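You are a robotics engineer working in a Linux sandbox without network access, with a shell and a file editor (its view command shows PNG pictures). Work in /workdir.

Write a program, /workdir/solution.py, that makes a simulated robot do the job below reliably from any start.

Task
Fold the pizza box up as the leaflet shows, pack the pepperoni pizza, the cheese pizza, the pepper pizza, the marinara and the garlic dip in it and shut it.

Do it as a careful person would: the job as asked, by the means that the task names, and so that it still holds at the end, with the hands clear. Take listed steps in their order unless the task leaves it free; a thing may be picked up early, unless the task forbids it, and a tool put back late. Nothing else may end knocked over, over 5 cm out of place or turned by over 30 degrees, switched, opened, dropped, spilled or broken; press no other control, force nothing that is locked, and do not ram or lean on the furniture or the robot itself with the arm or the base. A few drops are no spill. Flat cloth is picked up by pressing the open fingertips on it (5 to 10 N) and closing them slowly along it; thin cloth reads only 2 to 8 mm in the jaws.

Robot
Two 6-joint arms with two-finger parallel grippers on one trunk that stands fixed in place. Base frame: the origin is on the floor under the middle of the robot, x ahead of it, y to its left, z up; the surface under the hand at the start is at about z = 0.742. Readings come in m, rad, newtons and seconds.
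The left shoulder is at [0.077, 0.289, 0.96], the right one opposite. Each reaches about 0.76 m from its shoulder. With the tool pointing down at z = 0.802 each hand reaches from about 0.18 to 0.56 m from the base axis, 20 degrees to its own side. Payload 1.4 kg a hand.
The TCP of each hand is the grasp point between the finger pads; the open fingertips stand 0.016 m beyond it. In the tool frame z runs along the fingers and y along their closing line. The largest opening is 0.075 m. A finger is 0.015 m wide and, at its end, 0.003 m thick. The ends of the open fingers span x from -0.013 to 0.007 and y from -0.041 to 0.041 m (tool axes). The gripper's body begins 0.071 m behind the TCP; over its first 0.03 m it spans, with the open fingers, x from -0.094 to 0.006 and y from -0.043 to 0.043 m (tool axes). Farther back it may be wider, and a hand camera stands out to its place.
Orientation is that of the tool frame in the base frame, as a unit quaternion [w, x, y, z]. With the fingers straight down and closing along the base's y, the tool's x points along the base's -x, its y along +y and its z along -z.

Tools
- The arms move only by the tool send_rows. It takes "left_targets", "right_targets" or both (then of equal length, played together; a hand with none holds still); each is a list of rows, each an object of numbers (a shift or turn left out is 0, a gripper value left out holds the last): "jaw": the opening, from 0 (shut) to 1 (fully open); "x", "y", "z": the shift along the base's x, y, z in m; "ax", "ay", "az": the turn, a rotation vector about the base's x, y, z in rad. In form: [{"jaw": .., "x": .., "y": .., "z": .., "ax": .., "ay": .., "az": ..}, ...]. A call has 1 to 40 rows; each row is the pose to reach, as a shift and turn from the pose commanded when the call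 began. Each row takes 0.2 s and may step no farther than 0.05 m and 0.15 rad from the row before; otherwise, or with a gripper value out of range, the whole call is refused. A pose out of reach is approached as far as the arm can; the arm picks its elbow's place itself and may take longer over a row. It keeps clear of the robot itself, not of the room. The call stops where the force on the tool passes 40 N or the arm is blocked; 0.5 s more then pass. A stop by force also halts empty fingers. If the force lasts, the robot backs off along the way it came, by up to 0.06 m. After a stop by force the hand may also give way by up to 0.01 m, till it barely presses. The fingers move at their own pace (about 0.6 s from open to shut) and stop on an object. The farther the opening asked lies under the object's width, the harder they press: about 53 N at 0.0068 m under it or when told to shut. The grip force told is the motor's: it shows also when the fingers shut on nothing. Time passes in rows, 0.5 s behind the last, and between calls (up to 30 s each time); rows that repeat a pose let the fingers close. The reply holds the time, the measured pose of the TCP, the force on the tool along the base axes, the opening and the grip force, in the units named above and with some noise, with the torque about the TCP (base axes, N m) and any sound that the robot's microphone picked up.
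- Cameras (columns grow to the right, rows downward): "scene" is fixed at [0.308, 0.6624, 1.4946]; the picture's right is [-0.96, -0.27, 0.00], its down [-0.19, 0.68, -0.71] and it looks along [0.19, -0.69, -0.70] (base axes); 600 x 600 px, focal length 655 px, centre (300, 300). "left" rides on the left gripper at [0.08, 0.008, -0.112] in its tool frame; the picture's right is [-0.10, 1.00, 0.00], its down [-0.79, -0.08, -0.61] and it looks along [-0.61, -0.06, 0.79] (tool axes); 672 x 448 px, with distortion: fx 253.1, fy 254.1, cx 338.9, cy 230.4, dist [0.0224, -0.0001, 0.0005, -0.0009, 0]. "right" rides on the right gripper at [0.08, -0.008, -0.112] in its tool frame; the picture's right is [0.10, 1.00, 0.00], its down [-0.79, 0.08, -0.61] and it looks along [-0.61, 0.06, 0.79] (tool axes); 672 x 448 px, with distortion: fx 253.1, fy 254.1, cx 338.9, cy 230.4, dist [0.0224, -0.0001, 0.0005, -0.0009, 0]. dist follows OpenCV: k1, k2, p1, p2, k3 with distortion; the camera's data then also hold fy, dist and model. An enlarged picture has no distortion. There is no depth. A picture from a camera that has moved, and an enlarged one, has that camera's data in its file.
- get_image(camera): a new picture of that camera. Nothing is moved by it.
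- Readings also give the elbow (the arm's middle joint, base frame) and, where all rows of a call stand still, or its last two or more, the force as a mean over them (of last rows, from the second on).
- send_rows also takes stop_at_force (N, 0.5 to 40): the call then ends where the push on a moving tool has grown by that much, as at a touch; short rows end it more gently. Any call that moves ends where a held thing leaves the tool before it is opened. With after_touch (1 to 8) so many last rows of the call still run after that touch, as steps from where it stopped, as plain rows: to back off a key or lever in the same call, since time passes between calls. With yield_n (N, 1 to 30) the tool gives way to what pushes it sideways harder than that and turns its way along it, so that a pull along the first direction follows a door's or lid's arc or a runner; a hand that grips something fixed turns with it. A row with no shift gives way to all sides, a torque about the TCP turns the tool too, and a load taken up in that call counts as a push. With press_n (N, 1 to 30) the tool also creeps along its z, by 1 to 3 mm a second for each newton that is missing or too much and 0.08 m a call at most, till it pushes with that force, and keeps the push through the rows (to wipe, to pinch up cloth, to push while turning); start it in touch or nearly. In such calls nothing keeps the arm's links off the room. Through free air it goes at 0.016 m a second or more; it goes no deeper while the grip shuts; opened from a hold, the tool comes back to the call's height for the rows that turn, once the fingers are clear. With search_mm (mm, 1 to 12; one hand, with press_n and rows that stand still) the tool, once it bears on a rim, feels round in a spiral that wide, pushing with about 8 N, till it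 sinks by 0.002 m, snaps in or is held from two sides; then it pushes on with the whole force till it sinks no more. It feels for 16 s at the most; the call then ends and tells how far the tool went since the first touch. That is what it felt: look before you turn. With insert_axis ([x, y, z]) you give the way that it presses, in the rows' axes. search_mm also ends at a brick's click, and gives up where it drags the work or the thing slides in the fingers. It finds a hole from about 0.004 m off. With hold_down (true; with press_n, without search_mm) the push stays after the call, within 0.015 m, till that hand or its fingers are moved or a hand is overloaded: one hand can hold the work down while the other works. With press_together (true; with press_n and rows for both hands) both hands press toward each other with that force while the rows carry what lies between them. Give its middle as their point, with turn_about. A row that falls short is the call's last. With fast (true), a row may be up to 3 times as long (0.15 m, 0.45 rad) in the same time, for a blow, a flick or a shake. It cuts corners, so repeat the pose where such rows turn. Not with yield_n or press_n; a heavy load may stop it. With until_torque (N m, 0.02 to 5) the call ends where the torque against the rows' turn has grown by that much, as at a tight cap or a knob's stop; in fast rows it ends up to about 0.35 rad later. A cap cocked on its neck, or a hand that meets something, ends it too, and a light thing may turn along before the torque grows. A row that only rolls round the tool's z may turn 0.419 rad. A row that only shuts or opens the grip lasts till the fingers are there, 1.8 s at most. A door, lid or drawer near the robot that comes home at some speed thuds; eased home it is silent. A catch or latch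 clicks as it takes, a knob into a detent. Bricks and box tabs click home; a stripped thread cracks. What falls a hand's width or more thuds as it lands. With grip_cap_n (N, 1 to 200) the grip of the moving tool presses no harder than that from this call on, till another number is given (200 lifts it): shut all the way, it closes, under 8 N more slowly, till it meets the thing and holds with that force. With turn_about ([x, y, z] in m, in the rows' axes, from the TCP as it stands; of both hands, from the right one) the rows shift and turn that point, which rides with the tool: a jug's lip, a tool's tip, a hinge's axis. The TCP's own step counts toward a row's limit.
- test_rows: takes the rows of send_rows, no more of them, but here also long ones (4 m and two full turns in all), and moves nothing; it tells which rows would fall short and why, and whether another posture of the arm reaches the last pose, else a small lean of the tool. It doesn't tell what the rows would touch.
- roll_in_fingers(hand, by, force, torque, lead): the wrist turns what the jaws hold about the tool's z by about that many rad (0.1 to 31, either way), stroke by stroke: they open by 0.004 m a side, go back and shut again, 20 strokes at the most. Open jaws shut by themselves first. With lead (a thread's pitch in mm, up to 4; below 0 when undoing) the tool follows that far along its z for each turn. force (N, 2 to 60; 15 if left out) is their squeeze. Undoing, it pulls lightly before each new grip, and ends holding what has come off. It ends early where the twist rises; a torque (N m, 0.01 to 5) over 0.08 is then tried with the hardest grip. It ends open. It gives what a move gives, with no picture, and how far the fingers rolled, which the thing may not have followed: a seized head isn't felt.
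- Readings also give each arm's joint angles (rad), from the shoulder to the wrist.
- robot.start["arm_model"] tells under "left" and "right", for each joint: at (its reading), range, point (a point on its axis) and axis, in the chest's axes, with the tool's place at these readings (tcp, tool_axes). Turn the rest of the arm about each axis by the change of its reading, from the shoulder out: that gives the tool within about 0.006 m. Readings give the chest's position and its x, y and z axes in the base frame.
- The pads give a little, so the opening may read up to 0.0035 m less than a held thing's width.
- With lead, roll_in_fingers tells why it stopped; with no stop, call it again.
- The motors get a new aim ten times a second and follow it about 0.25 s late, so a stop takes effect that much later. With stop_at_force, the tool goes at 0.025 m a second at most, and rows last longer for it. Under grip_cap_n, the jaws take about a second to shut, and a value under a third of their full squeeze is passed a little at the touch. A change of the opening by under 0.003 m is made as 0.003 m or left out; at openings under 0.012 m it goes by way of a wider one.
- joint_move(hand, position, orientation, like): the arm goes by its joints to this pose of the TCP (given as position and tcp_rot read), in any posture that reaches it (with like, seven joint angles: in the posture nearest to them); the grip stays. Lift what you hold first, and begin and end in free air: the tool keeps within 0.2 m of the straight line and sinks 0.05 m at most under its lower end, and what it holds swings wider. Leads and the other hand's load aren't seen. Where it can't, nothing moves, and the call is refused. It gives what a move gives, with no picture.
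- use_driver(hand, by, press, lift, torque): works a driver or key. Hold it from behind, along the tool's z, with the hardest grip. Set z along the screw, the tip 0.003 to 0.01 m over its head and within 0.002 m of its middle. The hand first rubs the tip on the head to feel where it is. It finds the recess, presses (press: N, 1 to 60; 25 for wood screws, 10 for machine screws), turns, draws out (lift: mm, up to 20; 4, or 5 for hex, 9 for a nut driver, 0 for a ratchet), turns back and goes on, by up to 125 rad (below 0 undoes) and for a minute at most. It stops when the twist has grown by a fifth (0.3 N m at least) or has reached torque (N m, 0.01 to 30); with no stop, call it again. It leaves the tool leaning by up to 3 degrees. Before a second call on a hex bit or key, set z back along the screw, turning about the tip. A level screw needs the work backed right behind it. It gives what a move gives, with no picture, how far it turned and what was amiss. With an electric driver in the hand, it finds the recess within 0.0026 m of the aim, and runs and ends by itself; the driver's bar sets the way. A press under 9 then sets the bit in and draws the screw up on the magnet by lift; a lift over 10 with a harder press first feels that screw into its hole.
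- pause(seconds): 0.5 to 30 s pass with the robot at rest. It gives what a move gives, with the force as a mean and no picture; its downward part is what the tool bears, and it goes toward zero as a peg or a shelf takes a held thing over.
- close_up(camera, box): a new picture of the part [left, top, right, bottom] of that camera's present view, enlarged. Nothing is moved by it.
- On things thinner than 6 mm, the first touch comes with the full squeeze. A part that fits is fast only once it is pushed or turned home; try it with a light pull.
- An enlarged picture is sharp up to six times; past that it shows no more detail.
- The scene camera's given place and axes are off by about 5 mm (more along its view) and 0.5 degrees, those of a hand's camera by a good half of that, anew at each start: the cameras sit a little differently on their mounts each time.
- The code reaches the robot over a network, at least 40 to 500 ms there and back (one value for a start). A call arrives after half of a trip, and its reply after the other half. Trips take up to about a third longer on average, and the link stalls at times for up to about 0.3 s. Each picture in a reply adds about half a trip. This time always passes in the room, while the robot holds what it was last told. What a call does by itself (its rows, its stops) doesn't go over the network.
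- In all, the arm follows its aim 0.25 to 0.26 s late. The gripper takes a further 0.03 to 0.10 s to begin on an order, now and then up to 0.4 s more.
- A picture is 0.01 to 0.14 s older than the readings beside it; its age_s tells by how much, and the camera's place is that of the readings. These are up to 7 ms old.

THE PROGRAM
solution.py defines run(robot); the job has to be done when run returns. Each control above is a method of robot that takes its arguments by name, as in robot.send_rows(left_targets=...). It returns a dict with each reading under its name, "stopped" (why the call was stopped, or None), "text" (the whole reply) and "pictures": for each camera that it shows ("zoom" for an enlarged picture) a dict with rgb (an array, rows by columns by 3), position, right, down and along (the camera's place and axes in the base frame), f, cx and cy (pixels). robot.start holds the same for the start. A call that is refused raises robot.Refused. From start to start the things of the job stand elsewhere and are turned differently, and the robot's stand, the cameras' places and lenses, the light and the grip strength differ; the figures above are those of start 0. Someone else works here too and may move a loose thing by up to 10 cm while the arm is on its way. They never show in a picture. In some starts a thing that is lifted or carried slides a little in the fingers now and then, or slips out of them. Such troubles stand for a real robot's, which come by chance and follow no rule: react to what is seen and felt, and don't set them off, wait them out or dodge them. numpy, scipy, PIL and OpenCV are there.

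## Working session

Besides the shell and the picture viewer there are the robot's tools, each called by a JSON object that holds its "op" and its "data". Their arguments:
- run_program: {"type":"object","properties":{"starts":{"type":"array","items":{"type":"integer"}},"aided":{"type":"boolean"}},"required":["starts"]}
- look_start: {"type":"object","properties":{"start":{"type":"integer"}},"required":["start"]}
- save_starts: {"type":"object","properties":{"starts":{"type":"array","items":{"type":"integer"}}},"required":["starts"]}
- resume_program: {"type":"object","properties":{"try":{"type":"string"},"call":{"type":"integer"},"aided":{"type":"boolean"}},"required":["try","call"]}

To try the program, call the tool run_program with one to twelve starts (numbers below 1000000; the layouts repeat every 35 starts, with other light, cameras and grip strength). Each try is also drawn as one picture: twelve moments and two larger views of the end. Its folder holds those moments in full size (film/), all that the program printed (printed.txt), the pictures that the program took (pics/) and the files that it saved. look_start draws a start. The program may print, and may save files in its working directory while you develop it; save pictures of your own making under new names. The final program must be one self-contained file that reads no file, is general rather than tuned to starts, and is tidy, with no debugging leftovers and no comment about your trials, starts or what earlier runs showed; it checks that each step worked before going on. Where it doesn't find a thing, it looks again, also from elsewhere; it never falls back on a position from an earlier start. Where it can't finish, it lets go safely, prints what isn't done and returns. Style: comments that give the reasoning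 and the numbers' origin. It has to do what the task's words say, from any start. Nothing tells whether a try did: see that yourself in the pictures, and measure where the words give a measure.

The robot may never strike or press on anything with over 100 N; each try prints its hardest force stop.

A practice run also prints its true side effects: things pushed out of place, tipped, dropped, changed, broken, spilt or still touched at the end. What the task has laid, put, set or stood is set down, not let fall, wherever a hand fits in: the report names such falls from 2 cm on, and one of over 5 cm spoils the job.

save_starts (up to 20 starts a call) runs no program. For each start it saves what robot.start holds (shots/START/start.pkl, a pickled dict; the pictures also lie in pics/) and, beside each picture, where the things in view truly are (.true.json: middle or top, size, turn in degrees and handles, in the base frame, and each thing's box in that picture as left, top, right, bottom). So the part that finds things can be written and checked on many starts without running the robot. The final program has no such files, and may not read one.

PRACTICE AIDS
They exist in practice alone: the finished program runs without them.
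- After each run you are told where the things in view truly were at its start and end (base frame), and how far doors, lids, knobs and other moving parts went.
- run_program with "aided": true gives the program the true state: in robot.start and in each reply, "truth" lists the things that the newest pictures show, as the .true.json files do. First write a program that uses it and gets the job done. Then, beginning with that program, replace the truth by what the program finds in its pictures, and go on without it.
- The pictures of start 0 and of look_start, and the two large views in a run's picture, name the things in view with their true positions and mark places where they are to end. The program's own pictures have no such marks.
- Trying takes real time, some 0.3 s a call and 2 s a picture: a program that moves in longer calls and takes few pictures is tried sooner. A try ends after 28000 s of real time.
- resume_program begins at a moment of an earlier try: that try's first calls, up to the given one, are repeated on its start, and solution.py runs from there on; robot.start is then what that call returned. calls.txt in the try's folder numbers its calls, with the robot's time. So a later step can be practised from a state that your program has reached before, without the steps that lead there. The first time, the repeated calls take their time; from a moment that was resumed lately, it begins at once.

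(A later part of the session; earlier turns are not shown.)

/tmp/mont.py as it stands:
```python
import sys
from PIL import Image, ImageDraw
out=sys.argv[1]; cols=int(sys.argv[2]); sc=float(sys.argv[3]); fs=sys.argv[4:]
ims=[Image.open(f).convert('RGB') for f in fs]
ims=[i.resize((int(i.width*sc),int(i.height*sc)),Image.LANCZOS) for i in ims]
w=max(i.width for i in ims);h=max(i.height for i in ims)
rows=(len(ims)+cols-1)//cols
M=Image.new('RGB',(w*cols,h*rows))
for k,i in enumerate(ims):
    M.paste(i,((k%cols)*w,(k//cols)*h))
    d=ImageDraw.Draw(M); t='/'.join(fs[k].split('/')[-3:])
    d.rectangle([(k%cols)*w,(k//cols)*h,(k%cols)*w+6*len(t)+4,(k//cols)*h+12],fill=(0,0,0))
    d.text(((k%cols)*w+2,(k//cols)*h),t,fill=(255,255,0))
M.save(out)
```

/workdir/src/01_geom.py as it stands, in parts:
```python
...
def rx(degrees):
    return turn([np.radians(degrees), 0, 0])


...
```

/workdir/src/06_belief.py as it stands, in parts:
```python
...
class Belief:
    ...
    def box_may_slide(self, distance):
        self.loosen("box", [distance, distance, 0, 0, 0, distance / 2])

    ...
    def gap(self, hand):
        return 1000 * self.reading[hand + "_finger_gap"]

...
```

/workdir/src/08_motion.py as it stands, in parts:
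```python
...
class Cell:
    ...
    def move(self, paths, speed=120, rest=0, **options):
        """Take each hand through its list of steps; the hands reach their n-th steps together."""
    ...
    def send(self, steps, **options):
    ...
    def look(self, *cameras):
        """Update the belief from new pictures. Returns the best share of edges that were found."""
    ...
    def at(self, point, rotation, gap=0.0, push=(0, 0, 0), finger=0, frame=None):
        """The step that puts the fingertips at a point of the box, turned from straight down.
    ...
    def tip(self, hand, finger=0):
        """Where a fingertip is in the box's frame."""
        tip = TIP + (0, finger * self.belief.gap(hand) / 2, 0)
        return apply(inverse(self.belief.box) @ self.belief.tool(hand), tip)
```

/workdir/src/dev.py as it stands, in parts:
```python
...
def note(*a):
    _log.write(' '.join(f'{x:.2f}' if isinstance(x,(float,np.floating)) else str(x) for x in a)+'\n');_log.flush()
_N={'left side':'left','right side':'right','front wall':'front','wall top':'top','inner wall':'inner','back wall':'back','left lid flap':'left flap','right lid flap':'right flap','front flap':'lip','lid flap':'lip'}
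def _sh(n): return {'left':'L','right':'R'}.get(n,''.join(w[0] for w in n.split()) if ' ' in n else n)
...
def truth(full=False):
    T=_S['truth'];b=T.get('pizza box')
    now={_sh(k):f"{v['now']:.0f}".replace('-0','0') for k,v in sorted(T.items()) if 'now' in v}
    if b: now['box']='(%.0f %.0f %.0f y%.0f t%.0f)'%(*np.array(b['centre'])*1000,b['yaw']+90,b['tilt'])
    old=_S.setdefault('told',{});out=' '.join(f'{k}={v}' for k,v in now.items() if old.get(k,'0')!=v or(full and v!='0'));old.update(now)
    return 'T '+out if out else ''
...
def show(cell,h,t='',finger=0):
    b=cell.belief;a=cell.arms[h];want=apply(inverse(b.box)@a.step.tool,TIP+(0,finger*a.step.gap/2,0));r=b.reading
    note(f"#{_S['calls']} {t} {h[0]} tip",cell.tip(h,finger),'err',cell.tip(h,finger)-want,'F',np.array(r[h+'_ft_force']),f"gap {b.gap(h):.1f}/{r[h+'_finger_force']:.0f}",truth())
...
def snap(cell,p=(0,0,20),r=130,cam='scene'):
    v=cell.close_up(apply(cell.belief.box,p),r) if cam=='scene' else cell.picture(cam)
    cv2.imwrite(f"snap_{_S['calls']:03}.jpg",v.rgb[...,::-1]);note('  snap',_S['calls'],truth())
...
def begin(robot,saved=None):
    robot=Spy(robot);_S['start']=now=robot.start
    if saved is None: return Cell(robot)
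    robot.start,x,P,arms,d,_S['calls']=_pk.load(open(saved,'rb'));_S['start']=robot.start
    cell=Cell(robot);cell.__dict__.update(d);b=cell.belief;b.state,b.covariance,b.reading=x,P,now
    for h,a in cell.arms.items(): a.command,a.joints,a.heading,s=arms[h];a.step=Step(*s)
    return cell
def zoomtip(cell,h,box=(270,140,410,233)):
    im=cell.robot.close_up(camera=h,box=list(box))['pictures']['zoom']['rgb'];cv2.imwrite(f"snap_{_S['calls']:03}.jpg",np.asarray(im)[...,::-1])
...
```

```bash
cd /workdir && cat exp.py; ls v runs/009_start10 runs/006_start10 start0 start0/pics; cat runs/009_start10/log.txt | cut -c1-200; cat tools/load.py tools/mont.py
```

```text
def run(robot):
    cell=begin(robot,'/workdir/m.pkl');b=cell.belief;at=cell.at
    for RL,RR in ((rx(-15),rx(15)),(rx(-35),rx(0)@ry(-20))):
        cell.move({'left':[at((0,110,15),RL)],'right':[at((0,-70,15),RR)]},speed=80)
        cell.move({'left':[at((0,110,1.5),RL)],'right':[at((0,-70,1.5),RR)]},speed=40)
        for p in ((0,0,-4),(0,0,-8),(0,0,-14),(3,0,-14),(6,0,-14),(-3,0,-14),(-6,0,-14),(0,3,-14),(0,6,-14),(0,-3,-14),(0,-6,-14),(0,0,-20),(0,0,-8),(0,0,0)):
            cell.move({'left':[at((0,110,1.5),RL,push=p)],'right':[at((0,-70,1.5),RR,push=p)]},speed=30,rest=4);show(cell,'left',p);show(cell,'right')
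runs/006_start10:
calls.txt
film
film.png
fit_000_scene.jpg
fit_002_left.jpg
fit_003_right.jpg
fit_005_left.jpg
fit_006_right.jpg
fit_008_left.jpg
fit_009_right.jpg
fit_012_left.jpg
fit_013_right.jpg
fit_014_scene.jpg
fit_020_right.jpg
fit_021_left.jpg
log.txt
mark_cal.pkl
mark_hold.pkl
pics
printed.txt
snap_031.jpg
snap_035.jpg
snap_038.jpg
solution.py

runs/009_start10:
calls.txt
film
film.png
log.txt
printed.txt
rec.pkl
solution.py

start0:
pics

start0/pics:
000_left.json
000_left.png
000_right.json
000_right.png
000_scene.json
000_scene.png

v:
cal_fit.pkl
f10_00.png
f10_01.png
f10_02.png
f10_03.png
f10_04.png
f10_05.png
f10_06.png
f10_07.png
f10_08.png
f10_09.png
f10_10.png
f10_11.png
f10_12.png
f10_13.png
f10_14.png
f10_15.png
f10_16.png
f10_17.png
f10_18.png
f10_19.png
f10_20.png
f10_21.png
f10_22.png
f10_23.png
f10_24.png
f10_25.png
f10_26.png
f10_27.png
f10_28.png
f10_29.png
f10_30.png
f10_31.png
f10_32.png
f17_00.png
f17_01.png
f17_02.png
f17_03.png
f17_04.png
f17_05.png
f17_06.png
f17_07.png
f17_08.png
f17_09.png
f17_10.png
f17_11.png
f17_12.png
f17_13.png
f17_14.png
f17_15.png
f17_16.png
f17_17.png
f17_18.png
f17_19.png
f17_20.png
f17_21.png
f17_22.png
f17_23.png
f17_24.png
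f17_25.png
f17_26.png
f17_27.png
f17_28.png
f17_29.png
f17_30.png
f17_31.png
f17_32.png
f3_00.png
f3_01.png
f3_02.png
f3_03.png
f3_04.png
f3_05.png
f3_06.png
f3_07.png
f3_08.png
f3_09.png
f3_10.png
f3_11.png
f3_12.png
f3_13.png
f3_14.png
f3_15.png
f3_16.png
f3_17.png
f3_18.png
f3_19.png
f3_20.png
f3_21.png
f3_22.png
f3_23.png
f3_24.png
f3_25.png
f3_26.png
f3_27.png
f3_28.png
f3_29.png
f3_30.png
f3_31.png
f3_32.png
m.png
r009.png
r010.png
r011.png
#25 (0, 0, -4) l tip [  0.4 108.9   1.3] err [ 0.4 -1.1 -0.2] F [-0.9  0.8  4. ] gap 0.0/38 T box=(379 -172 737 y-2 t0)
#25  r tip [ -3.9 -66.7   2.8] err [-3.9  3.3  1.3] F [-0.8  0.5  5. ] gap 0.0/41 
#26 (0, 0, -8) l tip [  0.5 109.4   0.6] err [ 0.5 -0.6 -0.9] F [0.3 0.2 7.8] gap 0.0/38 
#26  r tip [ -3.9 -67.3   1.9] err [-3.9  2.7  0.4] F [-0.6  0.8  9.4] gap 0.0/41 
#27 (0, 0, -14) l tip [ -0.1 109.7  -0.8] err [-0.1 -0.3 -2.3] F [ 0.  1. 14.] gap 0.0/38 
#27  r tip [ -3.9 -67.5   1.2] err [-3.9  2.5 -0.3] F [ 0.2  0.2 16.8] gap 0.0/41 
#28 (3, 0, -14) l tip [  2.5 111.6  -0.6] err [ 2.5  1.6 -2.1] F [-3.7  1.4 15.5] gap 0.0/38 
#28  r tip [ -3.  -67.9   1.2] err [-3.   2.1 -0.3] F [-3.4 -1.4 19. ] gap 0.0/41 
#29 (6, 0, -14) l tip [  4.1 111.7  -0.5] err [ 4.1  1.7 -2. ] F [-3.   2.  16.5] gap 0.0/38 
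#29  r tip [ -1.8 -67.8   1.6] err [-1.8  2.2  0.1] F [-4.8 -0.8 17.9] gap 0.0/41 
#30 (-3, 0, -14) l tip [ -2.1 109.8  -0.7] err [-2.1 -0.2 -2.2] F [ 2.   0.7 15.5] gap 0.0/38 
#30  r tip [ -5.9 -67.3   1.3] err [-5.9  2.7 -0.2] F [ 3.9  1.3 13.9] gap 0.0/40 
#31 (-6, 0, -14) l tip [ -3.6 109.6  -0.6] err [-3.6 -0.4 -2.1] F [ 2.9  1.  13.8] gap 0.0/38 
#31  r tip [-10.2 -66.3   0.9] err [-10.2   3.7  -0.6] F [ 6.4 -0.7 15.1] gap 0.0/41 
#32 (0, 3, -14) l tip [  0.9 112.5  -1.2] err [ 0.9  2.5 -2.7] F [-1.2 -3.2 17.3] gap 0.0/38 
#32  r tip [ -4.5 -65.1   1.4] err [-4.5  4.9 -0.1] F [ 0.4 -2.3 15.9] gap 0.0/41 
#33 (0, 6, -14) l tip [  0.1 114.2  -1.4] err [ 0.1  4.2 -2.9] F [ 1.3 -4.7 17.4] gap 0.0/38 
#33  r tip [ -4.7 -63.5   2. ] err [-4.7  6.5  0.5] F [-1.1 -4.7 14.1] gap 0.0/41 
#34 (0, -3, -14) l tip [ -0.1 108.6  -0.4] err [-0.1 -1.4 -1.9] F [-0.4  3.5 15.7] gap 0.0/37 
#34  r tip [ -4.2 -68.4   1.2] err [-4.2  1.6 -0.3] F [-0.5  3.6 15.1] gap 0.0/41 
#35 (0, -6, -14) l tip [ -0.5 107.1   0.2] err [-0.5 -2.9 -1.3] F [-0.6  6.4 14.7] gap 0.0/37 
#35  r tip [ -4.  -69.3   1. ] err [-4.   0.7 -0.5] F [-0.3  4.2 16.5] gap 0.0/40 
#36 (0, 0, -20) l tip [ -0.4 110.1  -1.9] err [-0.4  0.1 -3.4] F [ 1.  -0.6 21.1] gap 0.0/37 
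#36  r tip [ -4.3 -67.1   0.5] err [-4.3  2.9 -1. ] F [-1.1 -0.6 21.2] gap 0.0/41 
#37 (0, 0, -8) l tip [  0.5 109.4   0.5] err [ 0.5 -0.6 -1. ] F [-0.2  1.9 10.1] gap 0.0/38 
#37  r tip [ -4.3 -66.6   2.1] err [-4.3  3.4  0.6] F [-0.4  0.5 10.7] gap 0.0/41 
#38 (0, 0, 0) l tip [  0.3 108.    2.1] err [ 0.3 -2.   0.6] F [0.8 2.2 5. ] gap 0.0/38 
#38  r tip [ -4.  -65.2   3.5] err [-4.   4.8  2. ] F [-0.3  0.7  3.3] gap 0.0/41 
#41 (0, 0, -4) l tip [  0.3 109.5   1.1] err [ 0.3 -0.5 -0.4] F [-1.3  1.2  5. ] gap 0.0/38 T box=(378 -172 737 y-2 t0)
#41  r tip [ -2.7 -68.1   2.5] err [-2.7  1.9  1. ] F [0.1 0.3 8.3] gap 0.0/41 
#42 (0, 0, -8) l tip [  0.4 110.3  -0.4] err [ 0.4  0.3 -1.9] F [-1.4  0.4  7.2] gap 0.0/38 
#42  r tip [ -3.1 -68.1   2.2] err [-3.1  1.9  0.7] F [-0.6 -0.6 12.6] gap 0.0/41 
#43 (0, 0, -14) l tip [ -0.5 110.8  -2.1] err [-0.5  0.8 -3.6] F [-0.3  0.4 14.4] gap 0.0/37 
#43  r tip [ -3.9 -67.9   1.3] err [-3.9  2.1 -0.2] F [-0.7 -0.8 17.5] gap 0.0/41 
#44 (3, 0, -14) l tip [  1.  111.2  -2. ] err [ 1.   1.2 -3.5] F [-4.2 -1.  13.8] gap 0.0/38 
#44  r tip [ -2.5 -69.1   1.7] err [-2.5  0.9  0.2] F [-2.1 -0.3 17. ] gap 0.0/41 
#45 (6, 0, -14) l tip [  2.4 111.6  -2.1] err [ 2.4  1.6 -3.6] F [-5.7  1.3 16. ] gap 0.0/38 
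#45  r tip [ -1.  -69.8   1.9] err [-1.   0.2  0.4] F [-6.  -1.3 19.1] gap 0.0/41 
#46 (-3, 0, -14) l tip [ -3.9 109.5  -2.2] err [-3.9 -0.5 -3.7] F [ 1.8 -1.3 14.7] gap 0.0/37 
#46  r tip [ -8.7 -68.7  -0.4] err [-8.7  1.3 -1.9] F [ 1.5 -1.2 17.4] gap 0.0/41 
#47 (-6, 0, -14) l tip [ -5.6 109.2  -2.6] err [-5.6 -0.8 -4.1] F [ 4.6 -0.7 13.6] gap 0.0/38 
#47  r tip [-10.1 -68.4  -0.7] err [-10.1   1.6  -2.2] F [ 4.4 -0.7 17.2] gap 0.0/41 
#48 (0, 3, -14) l tip [ -1.  112.   -2.7] err [-1.   2.  -4.2] F [-0.3 -2.8 15.5] gap 0.0/37 
#48  r tip [ -3.7 -66.8   1.5] err [-3.7  3.2  0. ] F [-0.7 -3.8 20.5] gap 0.0/41 
#49 (0, 6, -14) l tip [ -1.1 113.2  -3.1] err [-1.1  3.2 -4.6] F [-0.9 -4.9 15.5] gap 0.0/37 
#49  r tip [ -3.6 -65.8   1.7] err [-3.6  4.2  0.2] F [-1.2 -5.5 19.1] gap 0.0/41 
#50 (0, -3, -14) l tip [ -1.8 108.4  -1.4] err [-1.8 -1.6 -2.9] F [ 0.3  1.2 14.4] gap 0.0/38 
#50  r tip [ -3.8 -71.1   1. ] err [-3.8 -1.1 -0.5] F [-0.7  2.5 17.4] gap 0.0/41 
#51 (0, -6, -14) l tip [ -1.7 107.6  -1. ] err [-1.7 -2.4 -2.5] F [-0.1  5.  12.4] gap 0.0/37 
#51  r tip [ -5.1 -72.2   0.5] err [-5.1 -2.2 -1. ] F [-0.4  4.5 18.1] gap 0.0/40 
#52 (0, 0, -20) l tip [ -2.2 111.3  -3.9] err [-2.2  1.3 -5.4] F [ 0.8 -1.4 19.7] gap 0.0/38 
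#52  r tip [ -5.9 -68.7   0.1] err [-5.9  1.3 -1.4] F [-1.2 -0.3 21.1] gap 0.0/41 
#53 (0, 0, -8) l tip [ -0.3 109.9  -0.7] err [-0.3 -0.1 -2.2] F [1.3 1.1 9.1] gap 0.0/38 
#53  r tip [ -2.9 -68.5   1.8] err [-2.9  1.5  0.3] F [-1.5 -0.2 15.6] gap 0.0/41 
#54 (0, 0, 0) l tip [ -0.5 107.8   1.9] err [-0.5 -2.2  0.4] F [0.  0.8 2.3] gap 0.0/38 
#54  r tip [ -1.8 -68.8   2.9] err [-1.8  1.2  1.4] F [-1.5 -0.2 10.5] gap 0.0/40 
import glob,pickle,os,sys,time
exec(''.join(open(f).read() for f in sorted(glob.glob('/workdir/src/[0-9]*.py'))))
np.set_printoptions(precision=1,suppress=True,linewidth=200)
note=print
def recs(d):
    f=open(d+'/rec.pkl','rb');R=[]
    while True:
        try: R.append(pickle.load(f))
        except EOFError: return R
def newest(): return max(glob.glob('/workdir/runs/*'),key=os.path.getmtime)
import sys
from PIL import Image, ImageDraw
import os
if os.path.exists(sys.argv[1]): os.remove(sys.argv[1])
out=sys.argv[1]; cols=int(sys.argv[2]); sc=float(sys.argv[3]); fs=sys.argv[4:]
ims=[Image.open(f).convert('RGB') for f in fs]
ims=[i.resize((int(i.width*sc),int(i.height*sc)),Image.LANCZOS) for i in ims]
w=max(i.width for i in ims);h=max(i.height for i in ims)
rows=(len(ims)+cols-1)//cols
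M=Image.new('RGB',(w*cols,h*rows))
for k,i in enumerate(ims):
    M.paste(i,((k%cols)*w,(k//cols)*h))
    d=ImageDraw.Draw(M); t='/'.join(fs[k].split('/')[-3:])
    d.rectangle([(k%cols)*w,(k//cols)*h,(k%cols)*w+6*len(t)+4,(k//cols)*h+12],fill=(0,0,0))
    d.text(((k%cols)*w+2,(k//cols)*h),t,fill=(255,255,0))
M.save(out)
```

View /workdir/start0/pics/000_scene.png

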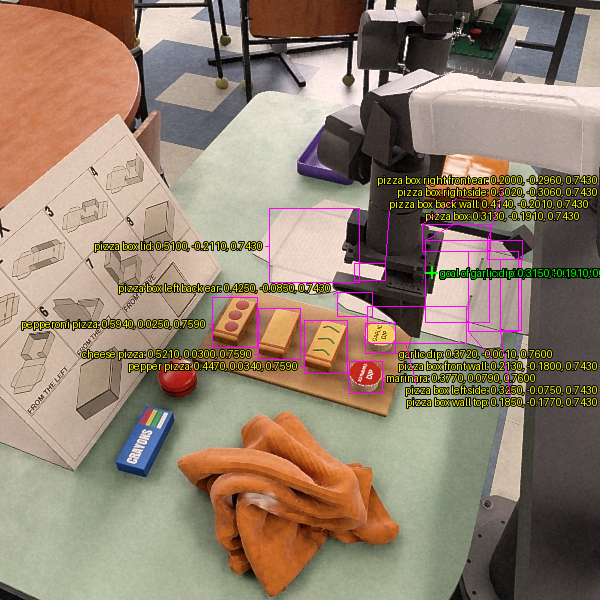

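```bash
cd /workdir && ls runs/002_start4 runs/003_start14 runs/004_start10 runs/004_start10/pics runs/003_start14/pics runs/002_start4/pics runs/009_start10/film
```

```text
runs/002_start4:
calls.txt
film
film.png
pics
printed.txt
solution.py

runs/002_start4/pics:
000_left.json
000_left.png
000_right.json
000_right.png
000_scene.json
000_scene.png
001_zoom.json
001_zoom.png
002_zoom.json
002_zoom.png
003_zoom.json
003_zoom.png
004_zoom.json
004_zoom.png
005_zoom.json
005_zoom.png
006_zoom.json
006_zoom.png
008_scene.json
008_scene.png
009_zoom.json
009_zoom.png
010_zoom.json
010_zoom.png
011_zoom.json
011_zoom.png

runs/003_start14:
calls.txt
film
film.png
pics
printed.txt
solution.py

runs/003_start14/pics:
000_left.json
000_left.png
000_right.json
000_right.png
000_scene.json
000_scene.png
002_zoom.json
002_zoom.png
003_zoom.json
003_zoom.png
006_zoom.json
006_zoom.png
007_zoom.json
007_zoom.png
008_left.json
008_left.png
010_zoom.json
010_zoom.png
011_zoom.json
011_zoom.png
012_left.json
012_left.png
016_zoom.json
016_zoom.png
017_zoom.json
017_zoom.png
020_zoom.json
020_zoom.png
021_zoom.json
021_zoom.png

runs/004_start10:
calls.txt
film
film.png
log.txt
pics
printed.txt
solution.py

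runs/004_start10/pics:
000_left.json
000_left.png
000_right.json
000_right.png
000_scene.json
000_scene.png
003_left.json
003_left.png
005_right.json
005_right.png
006_scene.json
006_scene.png
015_zoom.json
015_zoom.png
016_scene.json
016_scene.png
026_zoom.json
026_zoom.png
027_scene.json
027_scene.png
034_zoom.json
034_zoom.png
035_scene.json
035_scene.png

runs/009_start10/film:
00_21s.png
01_26s.png
02_32s.png
03_37s.png
04_43s.png
05_49s.png
06_56s.png
07_62s.png
08_67s.png
09_73s.png
10_79s.png
11_81s.png
```

View /workdir/runs/009_start10/film.png

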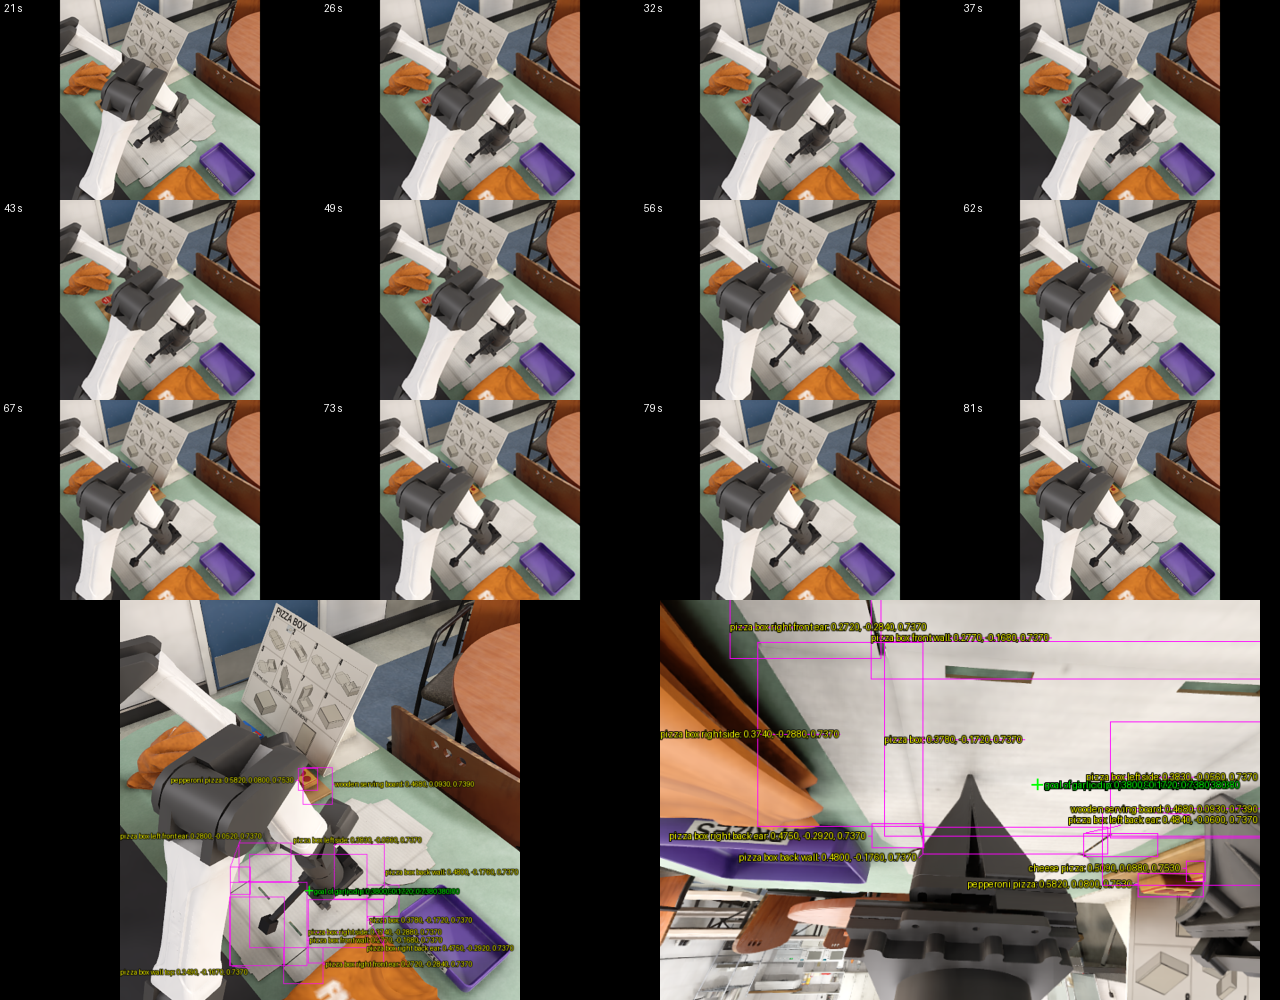

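```bash
cd /workdir && python3 tools/mont.py v/m.png 3 0.6 runs/002_start4/pics/00[1-6]_zoom.png; cat runs/002_start4/solution.py | head -30
```

```text
def run(robot):
    for box in ([40,0,180,90],[170,0,320,90],[40,50,190,140],[170,50,320,140],[50,100,190,190],[170,100,320,190]):
        r=robot.close_up(camera='scene',box=box)
    print(r['text'])
    rows=lambda s:[{'y':s*0.03*i,'z':0.008*i} for i in range(1,11)]
    r=robot.send_rows(left_targets=rows(1),right_targets=rows(-1))
    print(r['text'],r['pictures'].keys())
    robot.get_image(camera='scene')
    r=robot.close_up(camera='scene',box=[280,160,600,480])
    r=robot.close_up(camera='scene',box=[340,160,550,330])
    r=robot.close_up(camera='scene',box=[330,310,540,480])
```

View /workdir/v/m.png

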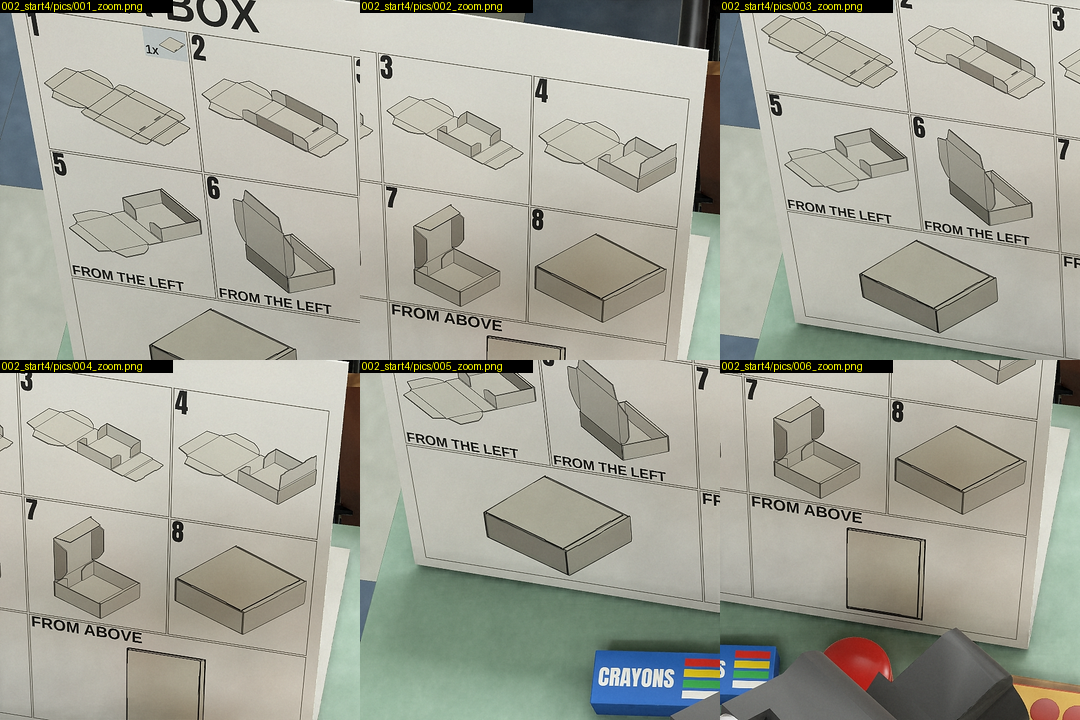

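```bash
cd /workdir && cp runs/006_start10/mark_hold.pkl m.pkl && cat > exp.py <<'E'
def run(robot):
    cell=begin(robot,'/workdir/m.pkl');b=cell.belief;at=cell.at
    cell.move({'left':[at((0,149,60),rx(-15)),at((-40,330,150),rx(0))],'right':[at((0,0,20),rx(15))]},speed=120)
    R=rx(-4.5)
    cell.move({'right':[at((0,78,15),R,gap=70,finger=-1)]},speed=80,rest=2)
    cell.look('right')
    cell.move({'right':[at((0,78,1.5),R,gap=70,finger=-1),at((0,78,1.5),R,gap=70,finger=-1,push=(0,0,-12))]},speed=30,rest=2)
    show(cell,'right','in',-1);show(cell,'right','out',1)
    snap(cell,cam='right')
    def st(a,g=63):
        s=at((0,78,1.5),rx(a),gap=g,finger=-1,push=(0,0,-12));return s._replace(gap=0)
    cell.send({'right':[st(-3,70-k) for k in range(1,8)]+[st(-3)]*3},grip_cap_n=7)
    show(cell,'right','in',-1);show(cell,'right','out',1)
    for a0,a1 in((-3,5),(5,15),(15,25),(25,40)):
        cell.send({'right':[st(a) for a in np.linspace(a0,a1,6)]})
        show(cell,'right','in',-1);show(cell,'right','out',1)
        snap(cell,cam='right')
    cell.send({'right':[at((0,78,3),rx(40),gap=75,finger=-1)]*5})
    snap(cell,cam='right')
E
./mk
```

```text
(no output)
```

{"op": "resume_program", "data": {"try": "006_start10", "call": 22, "aided": true}}

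```text
start 10: the program ran to its end; ended at 44 s after 16 calls; force stops 0; side effects: pz box is still touched; picture: runs/010_start10/film.png
truly, at the start (base frame, m): pizza box middle [0.381, -0.158, 0.737], turned -94.0 degrees; pepperoni pizza middle [0.582, 0.08, 0.753], turned -96.0 degrees; pizza box inside top [0.383, -0.158, 0.738], turned -94.0 degrees; cheese pizza middle [0.509, 0.088, 0.753], turned -94.0 degrees; pepper pizza middle [0.435, 0.096, 0.753], turned -97.0 degrees; marinara middle [0.368, 0.144, 0.754], turned -96.0 degrees; garlic dip middle [0.359, 0.065, 0.754], turned -96.0 degrees; orange t-shirt middle [0.399, 0.347, 0.762], its own corners (two of the hem, then the upper outer ends) [[0.416, 0.289, 0.741], [0.373, 0.32, 0.737], [0.434, 0.352, 0.736], [0.254, 0.362, 0.742]], the middle of its top edge [0.366, 0.391, 0.737], 20% lying open; pizza box left front ear middle [0.286, -0.036, 0.737], turned to -0.0 degrees (shut 90.0, open 0.0); pizza box wall top middle [0.252, -0.15, 0.737], turned to -0.0 degrees (shut 90.0, open 0.0); pizza box front wall middle [0.28, -0.152, 0.737], turned to -0.0 degrees (shut 90.0, open 0.0); pizza box inner wall middle [0.225, -0.148, 0.737], turned to 0.0 degrees (shut 90.0, open 0.0); wooden serving board middle [0.468, 0.093, 0.739], turned -96.0 degrees; pizza box left side middle [0.388, -0.042, 0.737], turned to 0.0 degrees (shut 90.0, open 0.0); pizza box right front ear middle [0.271, -0.268, 0.737], turned to -0.0 degrees (shut 90.0, open 0.0); yo-yo middle [0.592, 0.209, 0.751], turned -96.0 degrees
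truly, at the end (base frame, m): pizza box middle [0.379, -0.159, 0.737], turned -93.0 degrees; pepperoni pizza middle [0.582, 0.08, 0.753], turned -96.0 degrees; pizza box inside top [0.381, -0.159, 0.738], turned -93.0 degrees; cheese pizza middle [0.509, 0.088, 0.753], turned -94.0 degrees; pepper pizza middle [0.435, 0.096, 0.753], turned -97.0 degrees; marinara middle [0.368, 0.144, 0.754], turned -96.0 degrees; garlic dip middle [0.359, 0.065, 0.754], turned -96.0 degrees; pizza box left side middle [0.386, -0.043, 0.737], turned to 0.1 degrees (shut 90.0, open 0.0); pizza box left back ear middle [0.487, -0.049, 0.737], turned to 0.0 degrees (shut 90.0, open 0.0); pizza box left front ear middle [0.284, -0.037, 0.737], turned to 0.0 degrees (shut 90.0, open 0.0); pizza box back wall middle [0.48, -0.165, 0.737], turned to 0.0 degrees (shut 90.0, open 0.0); pizza box front wall middle [0.278, -0.153, 0.737], turned to 0.0 degrees (shut 90.0, open 0.0); pizza box wall top middle [0.25, -0.152, 0.737], turned to -0.0 degrees (shut 90.0, open 0.0); wooden serving board middle [0.468, 0.093, 0.739], turned -96.0 degrees; pizza box inner wall middle [0.223, -0.15, 0.737], turned to -0.0 degrees (shut 90.0, open 0.0); pizza box left lid wing middle [0.585, -0.065, 0.737], turned to 0.0 degrees (shut 90.0, open 0.0)
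truly, parts that move: pizza box left front ear turns from 90 (shut) to 0 (open) degrees: -0 at the start, -0 to -0 on the way, 0 at the end; pizza box wall top turns from 90 (shut) to 0 (open) degrees: -0 at the start, -0 to -0 on the way, -0 at the end; pizza box front wall turns from 90 (shut) to 0 (open) degrees: -0 at the start, -0 to -0 on the way, 0 at the end; pizza box inner wall turns from 90 (shut) to 0 (open) degrees: 0 at the start, 0 to 0 on the way, -0 at the end; pizza box left side turns from 90 (shut) to 0 (open) degrees: 0 at the start, 0 to 0.3 on the way, 0.1 at the end; pizza box right front ear turns from 90 (shut) to 0 (open) degrees: -0 at the start, -0 to -0 on the way, 0 at the end; pizza box back wall turns from 90 (shut) to 0 (open) degrees: 0 at the start, 0 to 0 on the way, 0 at the end; pizza box left back ear turns from 90 (shut) to 0 (open) degrees: 0 at the start, 0 to 0 on the way, 0 at the end
```

```bash
cd /workdir && ./last 3 0.55 'snap*'
```

```text
runs/010_start10
  look 025_right q=0.97 E [ 378.8 -155.1  739.    -3.3]  T box=(381 -158 737 y-4 t0)
#26 in r tip [ 1.2 81.2  1.4] err [ 1.2  3.2 -0.1] F [ 3.1 -1.5 14.6] gap 70.1/0 
#26 out r tip [  1.9 151.2  -2.5] err [1.9 3.4 1.5] F [ 3.1 -1.5 14.6] gap 70.1/0 
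  snap 27 
#28 in r tip [ 2.6 82.7  1.4] err [  2.6 -26.8   1.6] F [ 1.1  2.2 12.1] gap 56.7/5 T box=(381 -157 737 y-4 t0)
#28 out r tip [  3.2 139.3  -1.1] err [ 3.2 29.8 -0.9] F [ 1.1  2.2 12.1] gap 56.7/5 
#29 in r tip [ 1.8 87.4  1.4] err [  1.8 -22.   -2.8] F [ 3.   0.6 11.1] gap 39.9/0 
#29 out r tip [  1.9 127.1   4.6] err [ 1.9 17.8  0.3] F [ 3.   0.6 11.1] gap 39.9/0 
  snap 30 
#31 in r tip [ 0.3 93.5  1.9] err [  0.3 -14.9  -7.7] F [ 2.  -0.5 10.5] gap 8.3/0 T box=(381 -153 737 y-4 t0)
#31 out r tip [  0.3 101.6   3.8] err [ 0.3 -6.8 -5.9] F [ 2.  -0.5 10.5] gap 8.3/0 
  snap 32 T box=(380 -151 737 y-4 t0)
#33 in r tip [ 0.1 94.7  2.2] err [  0.1 -11.8 -12.6] F [2.2 0.1 8.5] gap 0.3/0 
#33 out r tip [ 0.1 95.   2.3] err [  0.1 -11.5 -12.5] F [2.2 0.1 8.5] gap 0.3/0 
  snap 34 
#35 in r tip [-1.  90.5  2.8] err [ -1.  -11.7 -18.9] F [1.7 0.5 5. ] gap 0.1/0 T box=(379 -154 737 y-4 t0)
#35 out r tip [-1.  90.5  2.9] err [ -1.  -11.6 -18.9] F [1.7 0.5 5. ] gap 0.1/0 
  snap 36 
  snap 38 T box=(379 -159 737 y-3 t0)
```

View /workdir/v/m.png

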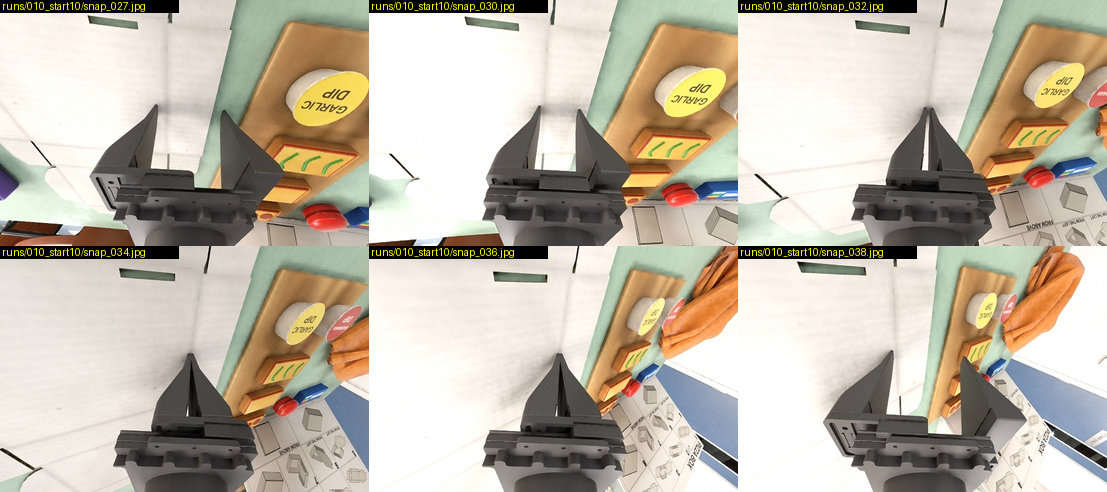

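```bash
cd /workdir && sed -i "s/'left lid flap':'left flap','right lid flap':'right flap'/'left lid wing':'left flap','right lid wing':'right flap'/; s/f\"{v\['now'\]:.0f}\".replace('-0','0')/(f\"{v['now']:.1f}\" if .15<abs(v['now'])<10 else f\"{v['now']:.0f}\".replace('-0','0'))/" src/dev.py && cat > exp.py <<'E'
def run(robot):
    cell=begin(robot,'/workdir/m.pkl');b=cell.belief;at=cell.at
    cell.move({'left':[at((0,149,60),rx(-15)),at((-40,330,150),rx(0))],'right':[at((0,0,20),rx(15))]},speed=120)
    for cap,N in ((10,20),(18,28)):
        R=rx(-5.5)
        cell.move({'right':[at((0,76,15),R,gap=70,finger=-1)]},speed=80,rest=2)
        b.box_may_slide(3);cell.look('right')
        cell.move({'right':[at((0,76,1.5),R,gap=70,finger=-1),at((0,76,1.5),R,gap=70,finger=-1,push=(0,0,-N))]},speed=30,rest=2)
        show(cell,'right','in',-1);show(cell,'right','out',1)
        def st(a,g=63):
            s=at((0,76,1.5),rx(a),gap=g,finger=-1,push=(0,0,-N));return s._replace(gap=0)
        cell.send({'right':[st(-5,70-k) for k in range(1,8)]+[st(-5)]*3},grip_cap_n=cap)
        show(cell,'right','in',-1);show(cell,'right','out',1)
        zoomtip(cell,'right',(370,170,440,217))
        for a in (-4,-3,-2,-1,0,1,2,3,4,6,8,11,15,20,25,30,37,45):
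            cell.send({'right':[st(a)]*2})
            note(a,cell.tip('right',-1),cell.tip('right',1),b.reading['right_finger_force'],b.reading['right_moment'],truth())
            if b.gap('right')<45:break
        snap(cell,cam='right')
        cell.send({'right':[at((0,76,1.5),rx(a),gap=b.gap('right')+10,finger=-1,push=(0,0,-N*k)) for k in (1,1,.7,.4,0,0)]})
        snap(cell,cam='right')
        if a==45:break
E
./mk
```

```text
(no output)
```

{"op": "resume_program", "data": {"try": "006_start10", "call": 22, "aided": true}}

```text
start 10: the program ran to its end; ended at 75 s after 44 calls; force stops 0; side effects: pz box is still touched; pz box left side is still touched; picture: runs/011_start10/film.png
truly, at the start (base frame, m): pizza box middle [0.381, -0.158, 0.737], turned -94.0 degrees; pepperoni pizza middle [0.582, 0.08, 0.753], turned -96.0 degrees; pizza box inside top [0.383, -0.158, 0.738], turned -94.0 degrees; cheese pizza middle [0.509, 0.088, 0.753], turned -94.0 degrees; pepper pizza middle [0.435, 0.096, 0.753], turned -97.0 degrees; marinara middle [0.368, 0.144, 0.754], turned -96.0 degrees; garlic dip middle [0.359, 0.065, 0.754], turned -96.0 degrees; orange t-shirt middle [0.399, 0.347, 0.762], its own corners (two of the hem, then the upper outer ends) [[0.416, 0.289, 0.741], [0.373, 0.32, 0.737], [0.434, 0.352, 0.736], [0.254, 0.362, 0.742]], the middle of its top edge [0.366, 0.391, 0.737], 20% lying open; pizza box left front ear middle [0.286, -0.036, 0.737], turned to -0.0 degrees (shut 90.0, open 0.0); pizza box wall top middle [0.252, -0.15, 0.737], turned to -0.0 degrees (shut 90.0, open 0.0); pizza box front wall middle [0.28, -0.152, 0.737], turned to -0.0 degrees (shut 90.0, open 0.0); pizza box inner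 wall middle [0.225, -0.148, 0.737], turned to 0.0 degrees (shut 90.0, open 0.0); wooden serving board middle [0.468, 0.093, 0.739], turned -96.0 degrees; pizza box left side middle [0.388, -0.042, 0.737], turned to 0.0 degrees (shut 90.0, open 0.0); pizza box right front ear middle [0.271, -0.268, 0.737], turned to -0.0 degrees (shut 90.0, open 0.0); yo-yo middle [0.592, 0.209, 0.751], turned -96.0 degrees
truly, at the end (base frame, m): pizza box middle [0.382, -0.164, 0.737], turned -93.0 degrees; pepperoni pizza middle [0.582, 0.08, 0.753], turned -96.0 degrees; pizza box inside top [0.384, -0.165, 0.738], turned -93.0 degrees; cheese pizza middle [0.509, 0.088, 0.753], turned -94.0 degrees; pepper pizza middle [0.435, 0.096, 0.753], turned -97.0 degrees; marinara middle [0.368, 0.144, 0.754], turned -96.0 degrees; garlic dip middle [0.359, 0.065, 0.754], turned -96.0 degrees; pizza box left side middle [0.389, -0.049, 0.741], turned to 9.2 degrees (shut 90.0, open 0.0); pizza box left back ear middle [0.489, -0.055, 0.741], turned to 0.0 degrees (shut 90.0, open 0.0); pizza box left front ear middle [0.286, -0.043, 0.741], turned to 0.0 degrees (shut 90.0, open 0.0); pizza box back wall middle [0.483, -0.17, 0.737], turned to 0.0 degrees (shut 90.0, open 0.0); pizza box front wall middle [0.281, -0.159, 0.737], turned to 0.0 degrees (shut 90.0, open 0.0); wooden serving board middle [0.468, 0.093, 0.739], turned -96.0 degrees; pizza box wall top middle [0.253, -0.157, 0.737], turned to -0.0 degrees (shut 90.0, open 0.0); pizza box inner wall middle [0.226, -0.156, 0.737], turned to -0.0 degrees (shut 90.0, open 0.0); pizza box left lid wing middle [0.588, -0.07, 0.737], turned to 0.0 degrees (shut 90.0, open 0.0)
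truly, parts that move: pizza box left front ear turns from 90 (shut) to 0 (open) degrees: -0 at the start, -0 to -0 on the way, 0 at the end; pizza box wall top turns from 90 (shut) to 0 (open) degrees: -0 at the start, -0 to -0 on the way, -0 at the end; pizza box front wall turns from 90 (shut) to 0 (open) degrees: -0 at the start, -0 to -0 on the way, 0 at the end; pizza box inner wall turns from 90 (shut) to 0 (open) degrees: 0 at the start, 0 to 0 on the way, -0 at the end; pizza box left side turns from 90 (shut) to 0 (open) degrees: 0 at the start, 0 to 33.3 on the way, 9.2 at the end; pizza box right front ear turns from 90 (shut) to 0 (open) degrees: -0 at the start, -0 to -0 on the way, 0 at the end; pizza box back wall turns from 90 (shut) to 0 (open) degrees: 0 at the start, 0 to 0 on the way, 0 at the end; pizza box left back ear turns from 90 (shut) to 0 (open) degrees: 0 at the start, 0 to 0.1 on the way, 0 at the end
```

```bash
cd /workdir && ./last 3 0.55 'snap*'
```

```text
runs/011_start10
  look 025_right q=0.97 E [ 379.3 -156.3  738.8   -3.4]  T box=(381 -158 737 y-4 t0)
#26 in r tip [-0.4 79.9  0.7] err [-0.4  3.9 -0.8] F [ 0.9 -2.1 22.3] gap 69.9/0 
#26 out r tip [  0.  149.7  -3.8] err [0.  4.  1.4] F [ 0.9 -2.1 22.3] gap 69.9/0 
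#27 in r tip [ 0.3 82.6 -0. ] err [  0.3 -24.8   1.2] F [ 1.6  2.3 20. ] gap 59.8/9 T box=(381 -155 737 y-4 t0)
#27 out r tip [  0.8 142.3  -3.1] err [ 0.8 35.  -1.9] F [ 1.6  2.3 20. ] gap 59.8/9 
-4 [ 1.1 81.8  0.1] [  1.8 141.5  -2.5] 9.10 [-0.62, 0.12, -0.04] T L=0.6
-3 [ 1.  81.6  0.1] [  1.7 141.3  -2.2] 8.50 [-0.62, 0.13, 0.01] T L=1.0
-2 [ 1.  81.2  0.1] [  1.7 140.9  -1.7] 8.90 [-0.64, 0.09, -0.05] T L=1.7
-1 [ 0.8 81.4  0.3] [  1.5 141.1  -0.4] 8.70 [-0.62, 0.08, -0.02] T L=3.0
0 [ 0.7 81.2  0.4] [  1.4 140.9   0.6] 8.30 [-0.65, 0.15, -0.03] T L=4.0
1 [ 0.6 81.1  0.4] [  1.3 140.8   1.4] 7.90 [-0.64, 0.05, -0.04] T L=5.0
2 [ 1.  81.1  0.1] [  1.6 140.6   2.1] 6.90 [-0.65, 0.09, -0.05] T L=6.2
3 [ 0.9 80.9  0.1] [  1.5 140.4   3.1] 7.80 [-0.7, 0.12, -0.02] T L=7.4
4 [ 0.6 80.9  0.2] [  1.1 140.2   4. ] 6.90 [-0.69, 0.1, -0.07] T L=8.4
6 [ 0.4 80.3  0.1] [  1.  139.4   5.9] 6.40 [-0.68, 0.13, -0.02] T L=11
8 [ 0.4 83.2  0.4] [  0.7 127.2   6.2] 0.10 [-0.32, 0.05, -0.06] T L=0 box=(381 -156 737 y-4 t0)
  snap 40 
  snap 42 T box=(382 -156 737 y-4 t0)
  look 044_right q=0.97 E [ 379.8 -155.4  738.6   -3.5]  T box=(382 -157 737 y-4 t0)
#45 in r tip [-0.1 78.1 -0.2] err [-0.1  2.1 -1.7] F [-0.4 -5.6 29. ] gap 69.4/0 
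#45 out r tip [  0.3 147.3  -5. ] err [0.3 1.6 0.2] F [-0.4 -5.6 29. ] gap 69.4/0 
#46 in r tip [-0.3 83.5 -2.1] err [ -0.3 -23.9  -0.8] F [ 1.   2.8 26. ] gap 55.5/15 T L=0.2 box=(382 -155 737 y-4 t0)
#46 out r tip [  0.1 138.9  -5.4] err [ 0.1 31.5 -4.1] F [ 1.   2.8 26. ] gap 55.5/15 
-4 [-0.2 83.1 -2.1] [  0.3 138.5  -4.9] 14.60 [-0.79, 0.15, 0.0] T L=0.7
-3 [ 0.3 83.3 -2. ] [  0.8 138.6  -4.4] 13.90 [-0.72, 0.12, -0.07] T L=1.1
-2 [ 0.2 82.9 -2. ] [  0.7 138.2  -4. ] 14.60 [-0.72, 0.1, -0.03] T L=1.5
-1 [-0.3 82.5 -2.1] [  0.2 137.9  -3.2] 16.10 [-0.76, 0.11, -0.05] T L=2.8 box=(382 -156 737 y-4 t0)
0 [-0.3 82.5 -2. ] [  0.2 137.9  -2. ] 15.60 [-0.77, 0.09, -0.02] T L=4.0
1 [-0.5 82.2 -2. ] [ -0.  137.6  -1.5] 15.00 [-0.72, 0.11, -0.03] T L=4.7
2 [-0.7 82.2 -2. ] [ -0.2 137.3  -0.5] 14.80 [-0.79, 0.12, -0.05] T L=6.0
3 [-0.7 82.  -2. ] [ -0.2 136.9   0.2] 14.40 [-0.74, 0.08, -0.03] T L=6.9
4 [-0.9 81.9 -2.2] [ -0.5 136.8   0.9] 14.10 [-0.77, 0.13, -0.06] T L=7.9
6 [-1.1 81.6 -2.1] [ -0.7 136.4   2.7] 15.20 [-0.81, 0.13, -0.07] T L=9.9
8 [-1.3 81.4 -1.9] [ -0.8 135.8   4.8] 14.70 [-0.79, 0.1, -0.03] T L=12
11 [-1.8 81.3 -2.1] [ -1.3 135.    7.3] 15.70 [-0.69, 0.14, -0.06] T L=16
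15 [-2.2 81.1 -1.9] [ -1.7 133.8  11.1] 15.80 [-0.65, 0.17, -0.08] T L=21
20 [-2.7 84.8 -1.9] [ -2.3 131.5  14.5] 10.70 [-0.51, 0.23, -0.07] T L=25
25 [-3.3 87.8 -2.2] [ -3.  129.6  16.8] 14.60 [-0.48, 0.11, -0.09] T L=29
30 [-3.6 88.1 -1.6] [ -3.4 127.4  20.1] 15.70 [-0.33, 0.17, -0.21] T L=33
  snap 64 
  snap 66 T L=9.2 box=(382 -164 737 y-3 t0)
```

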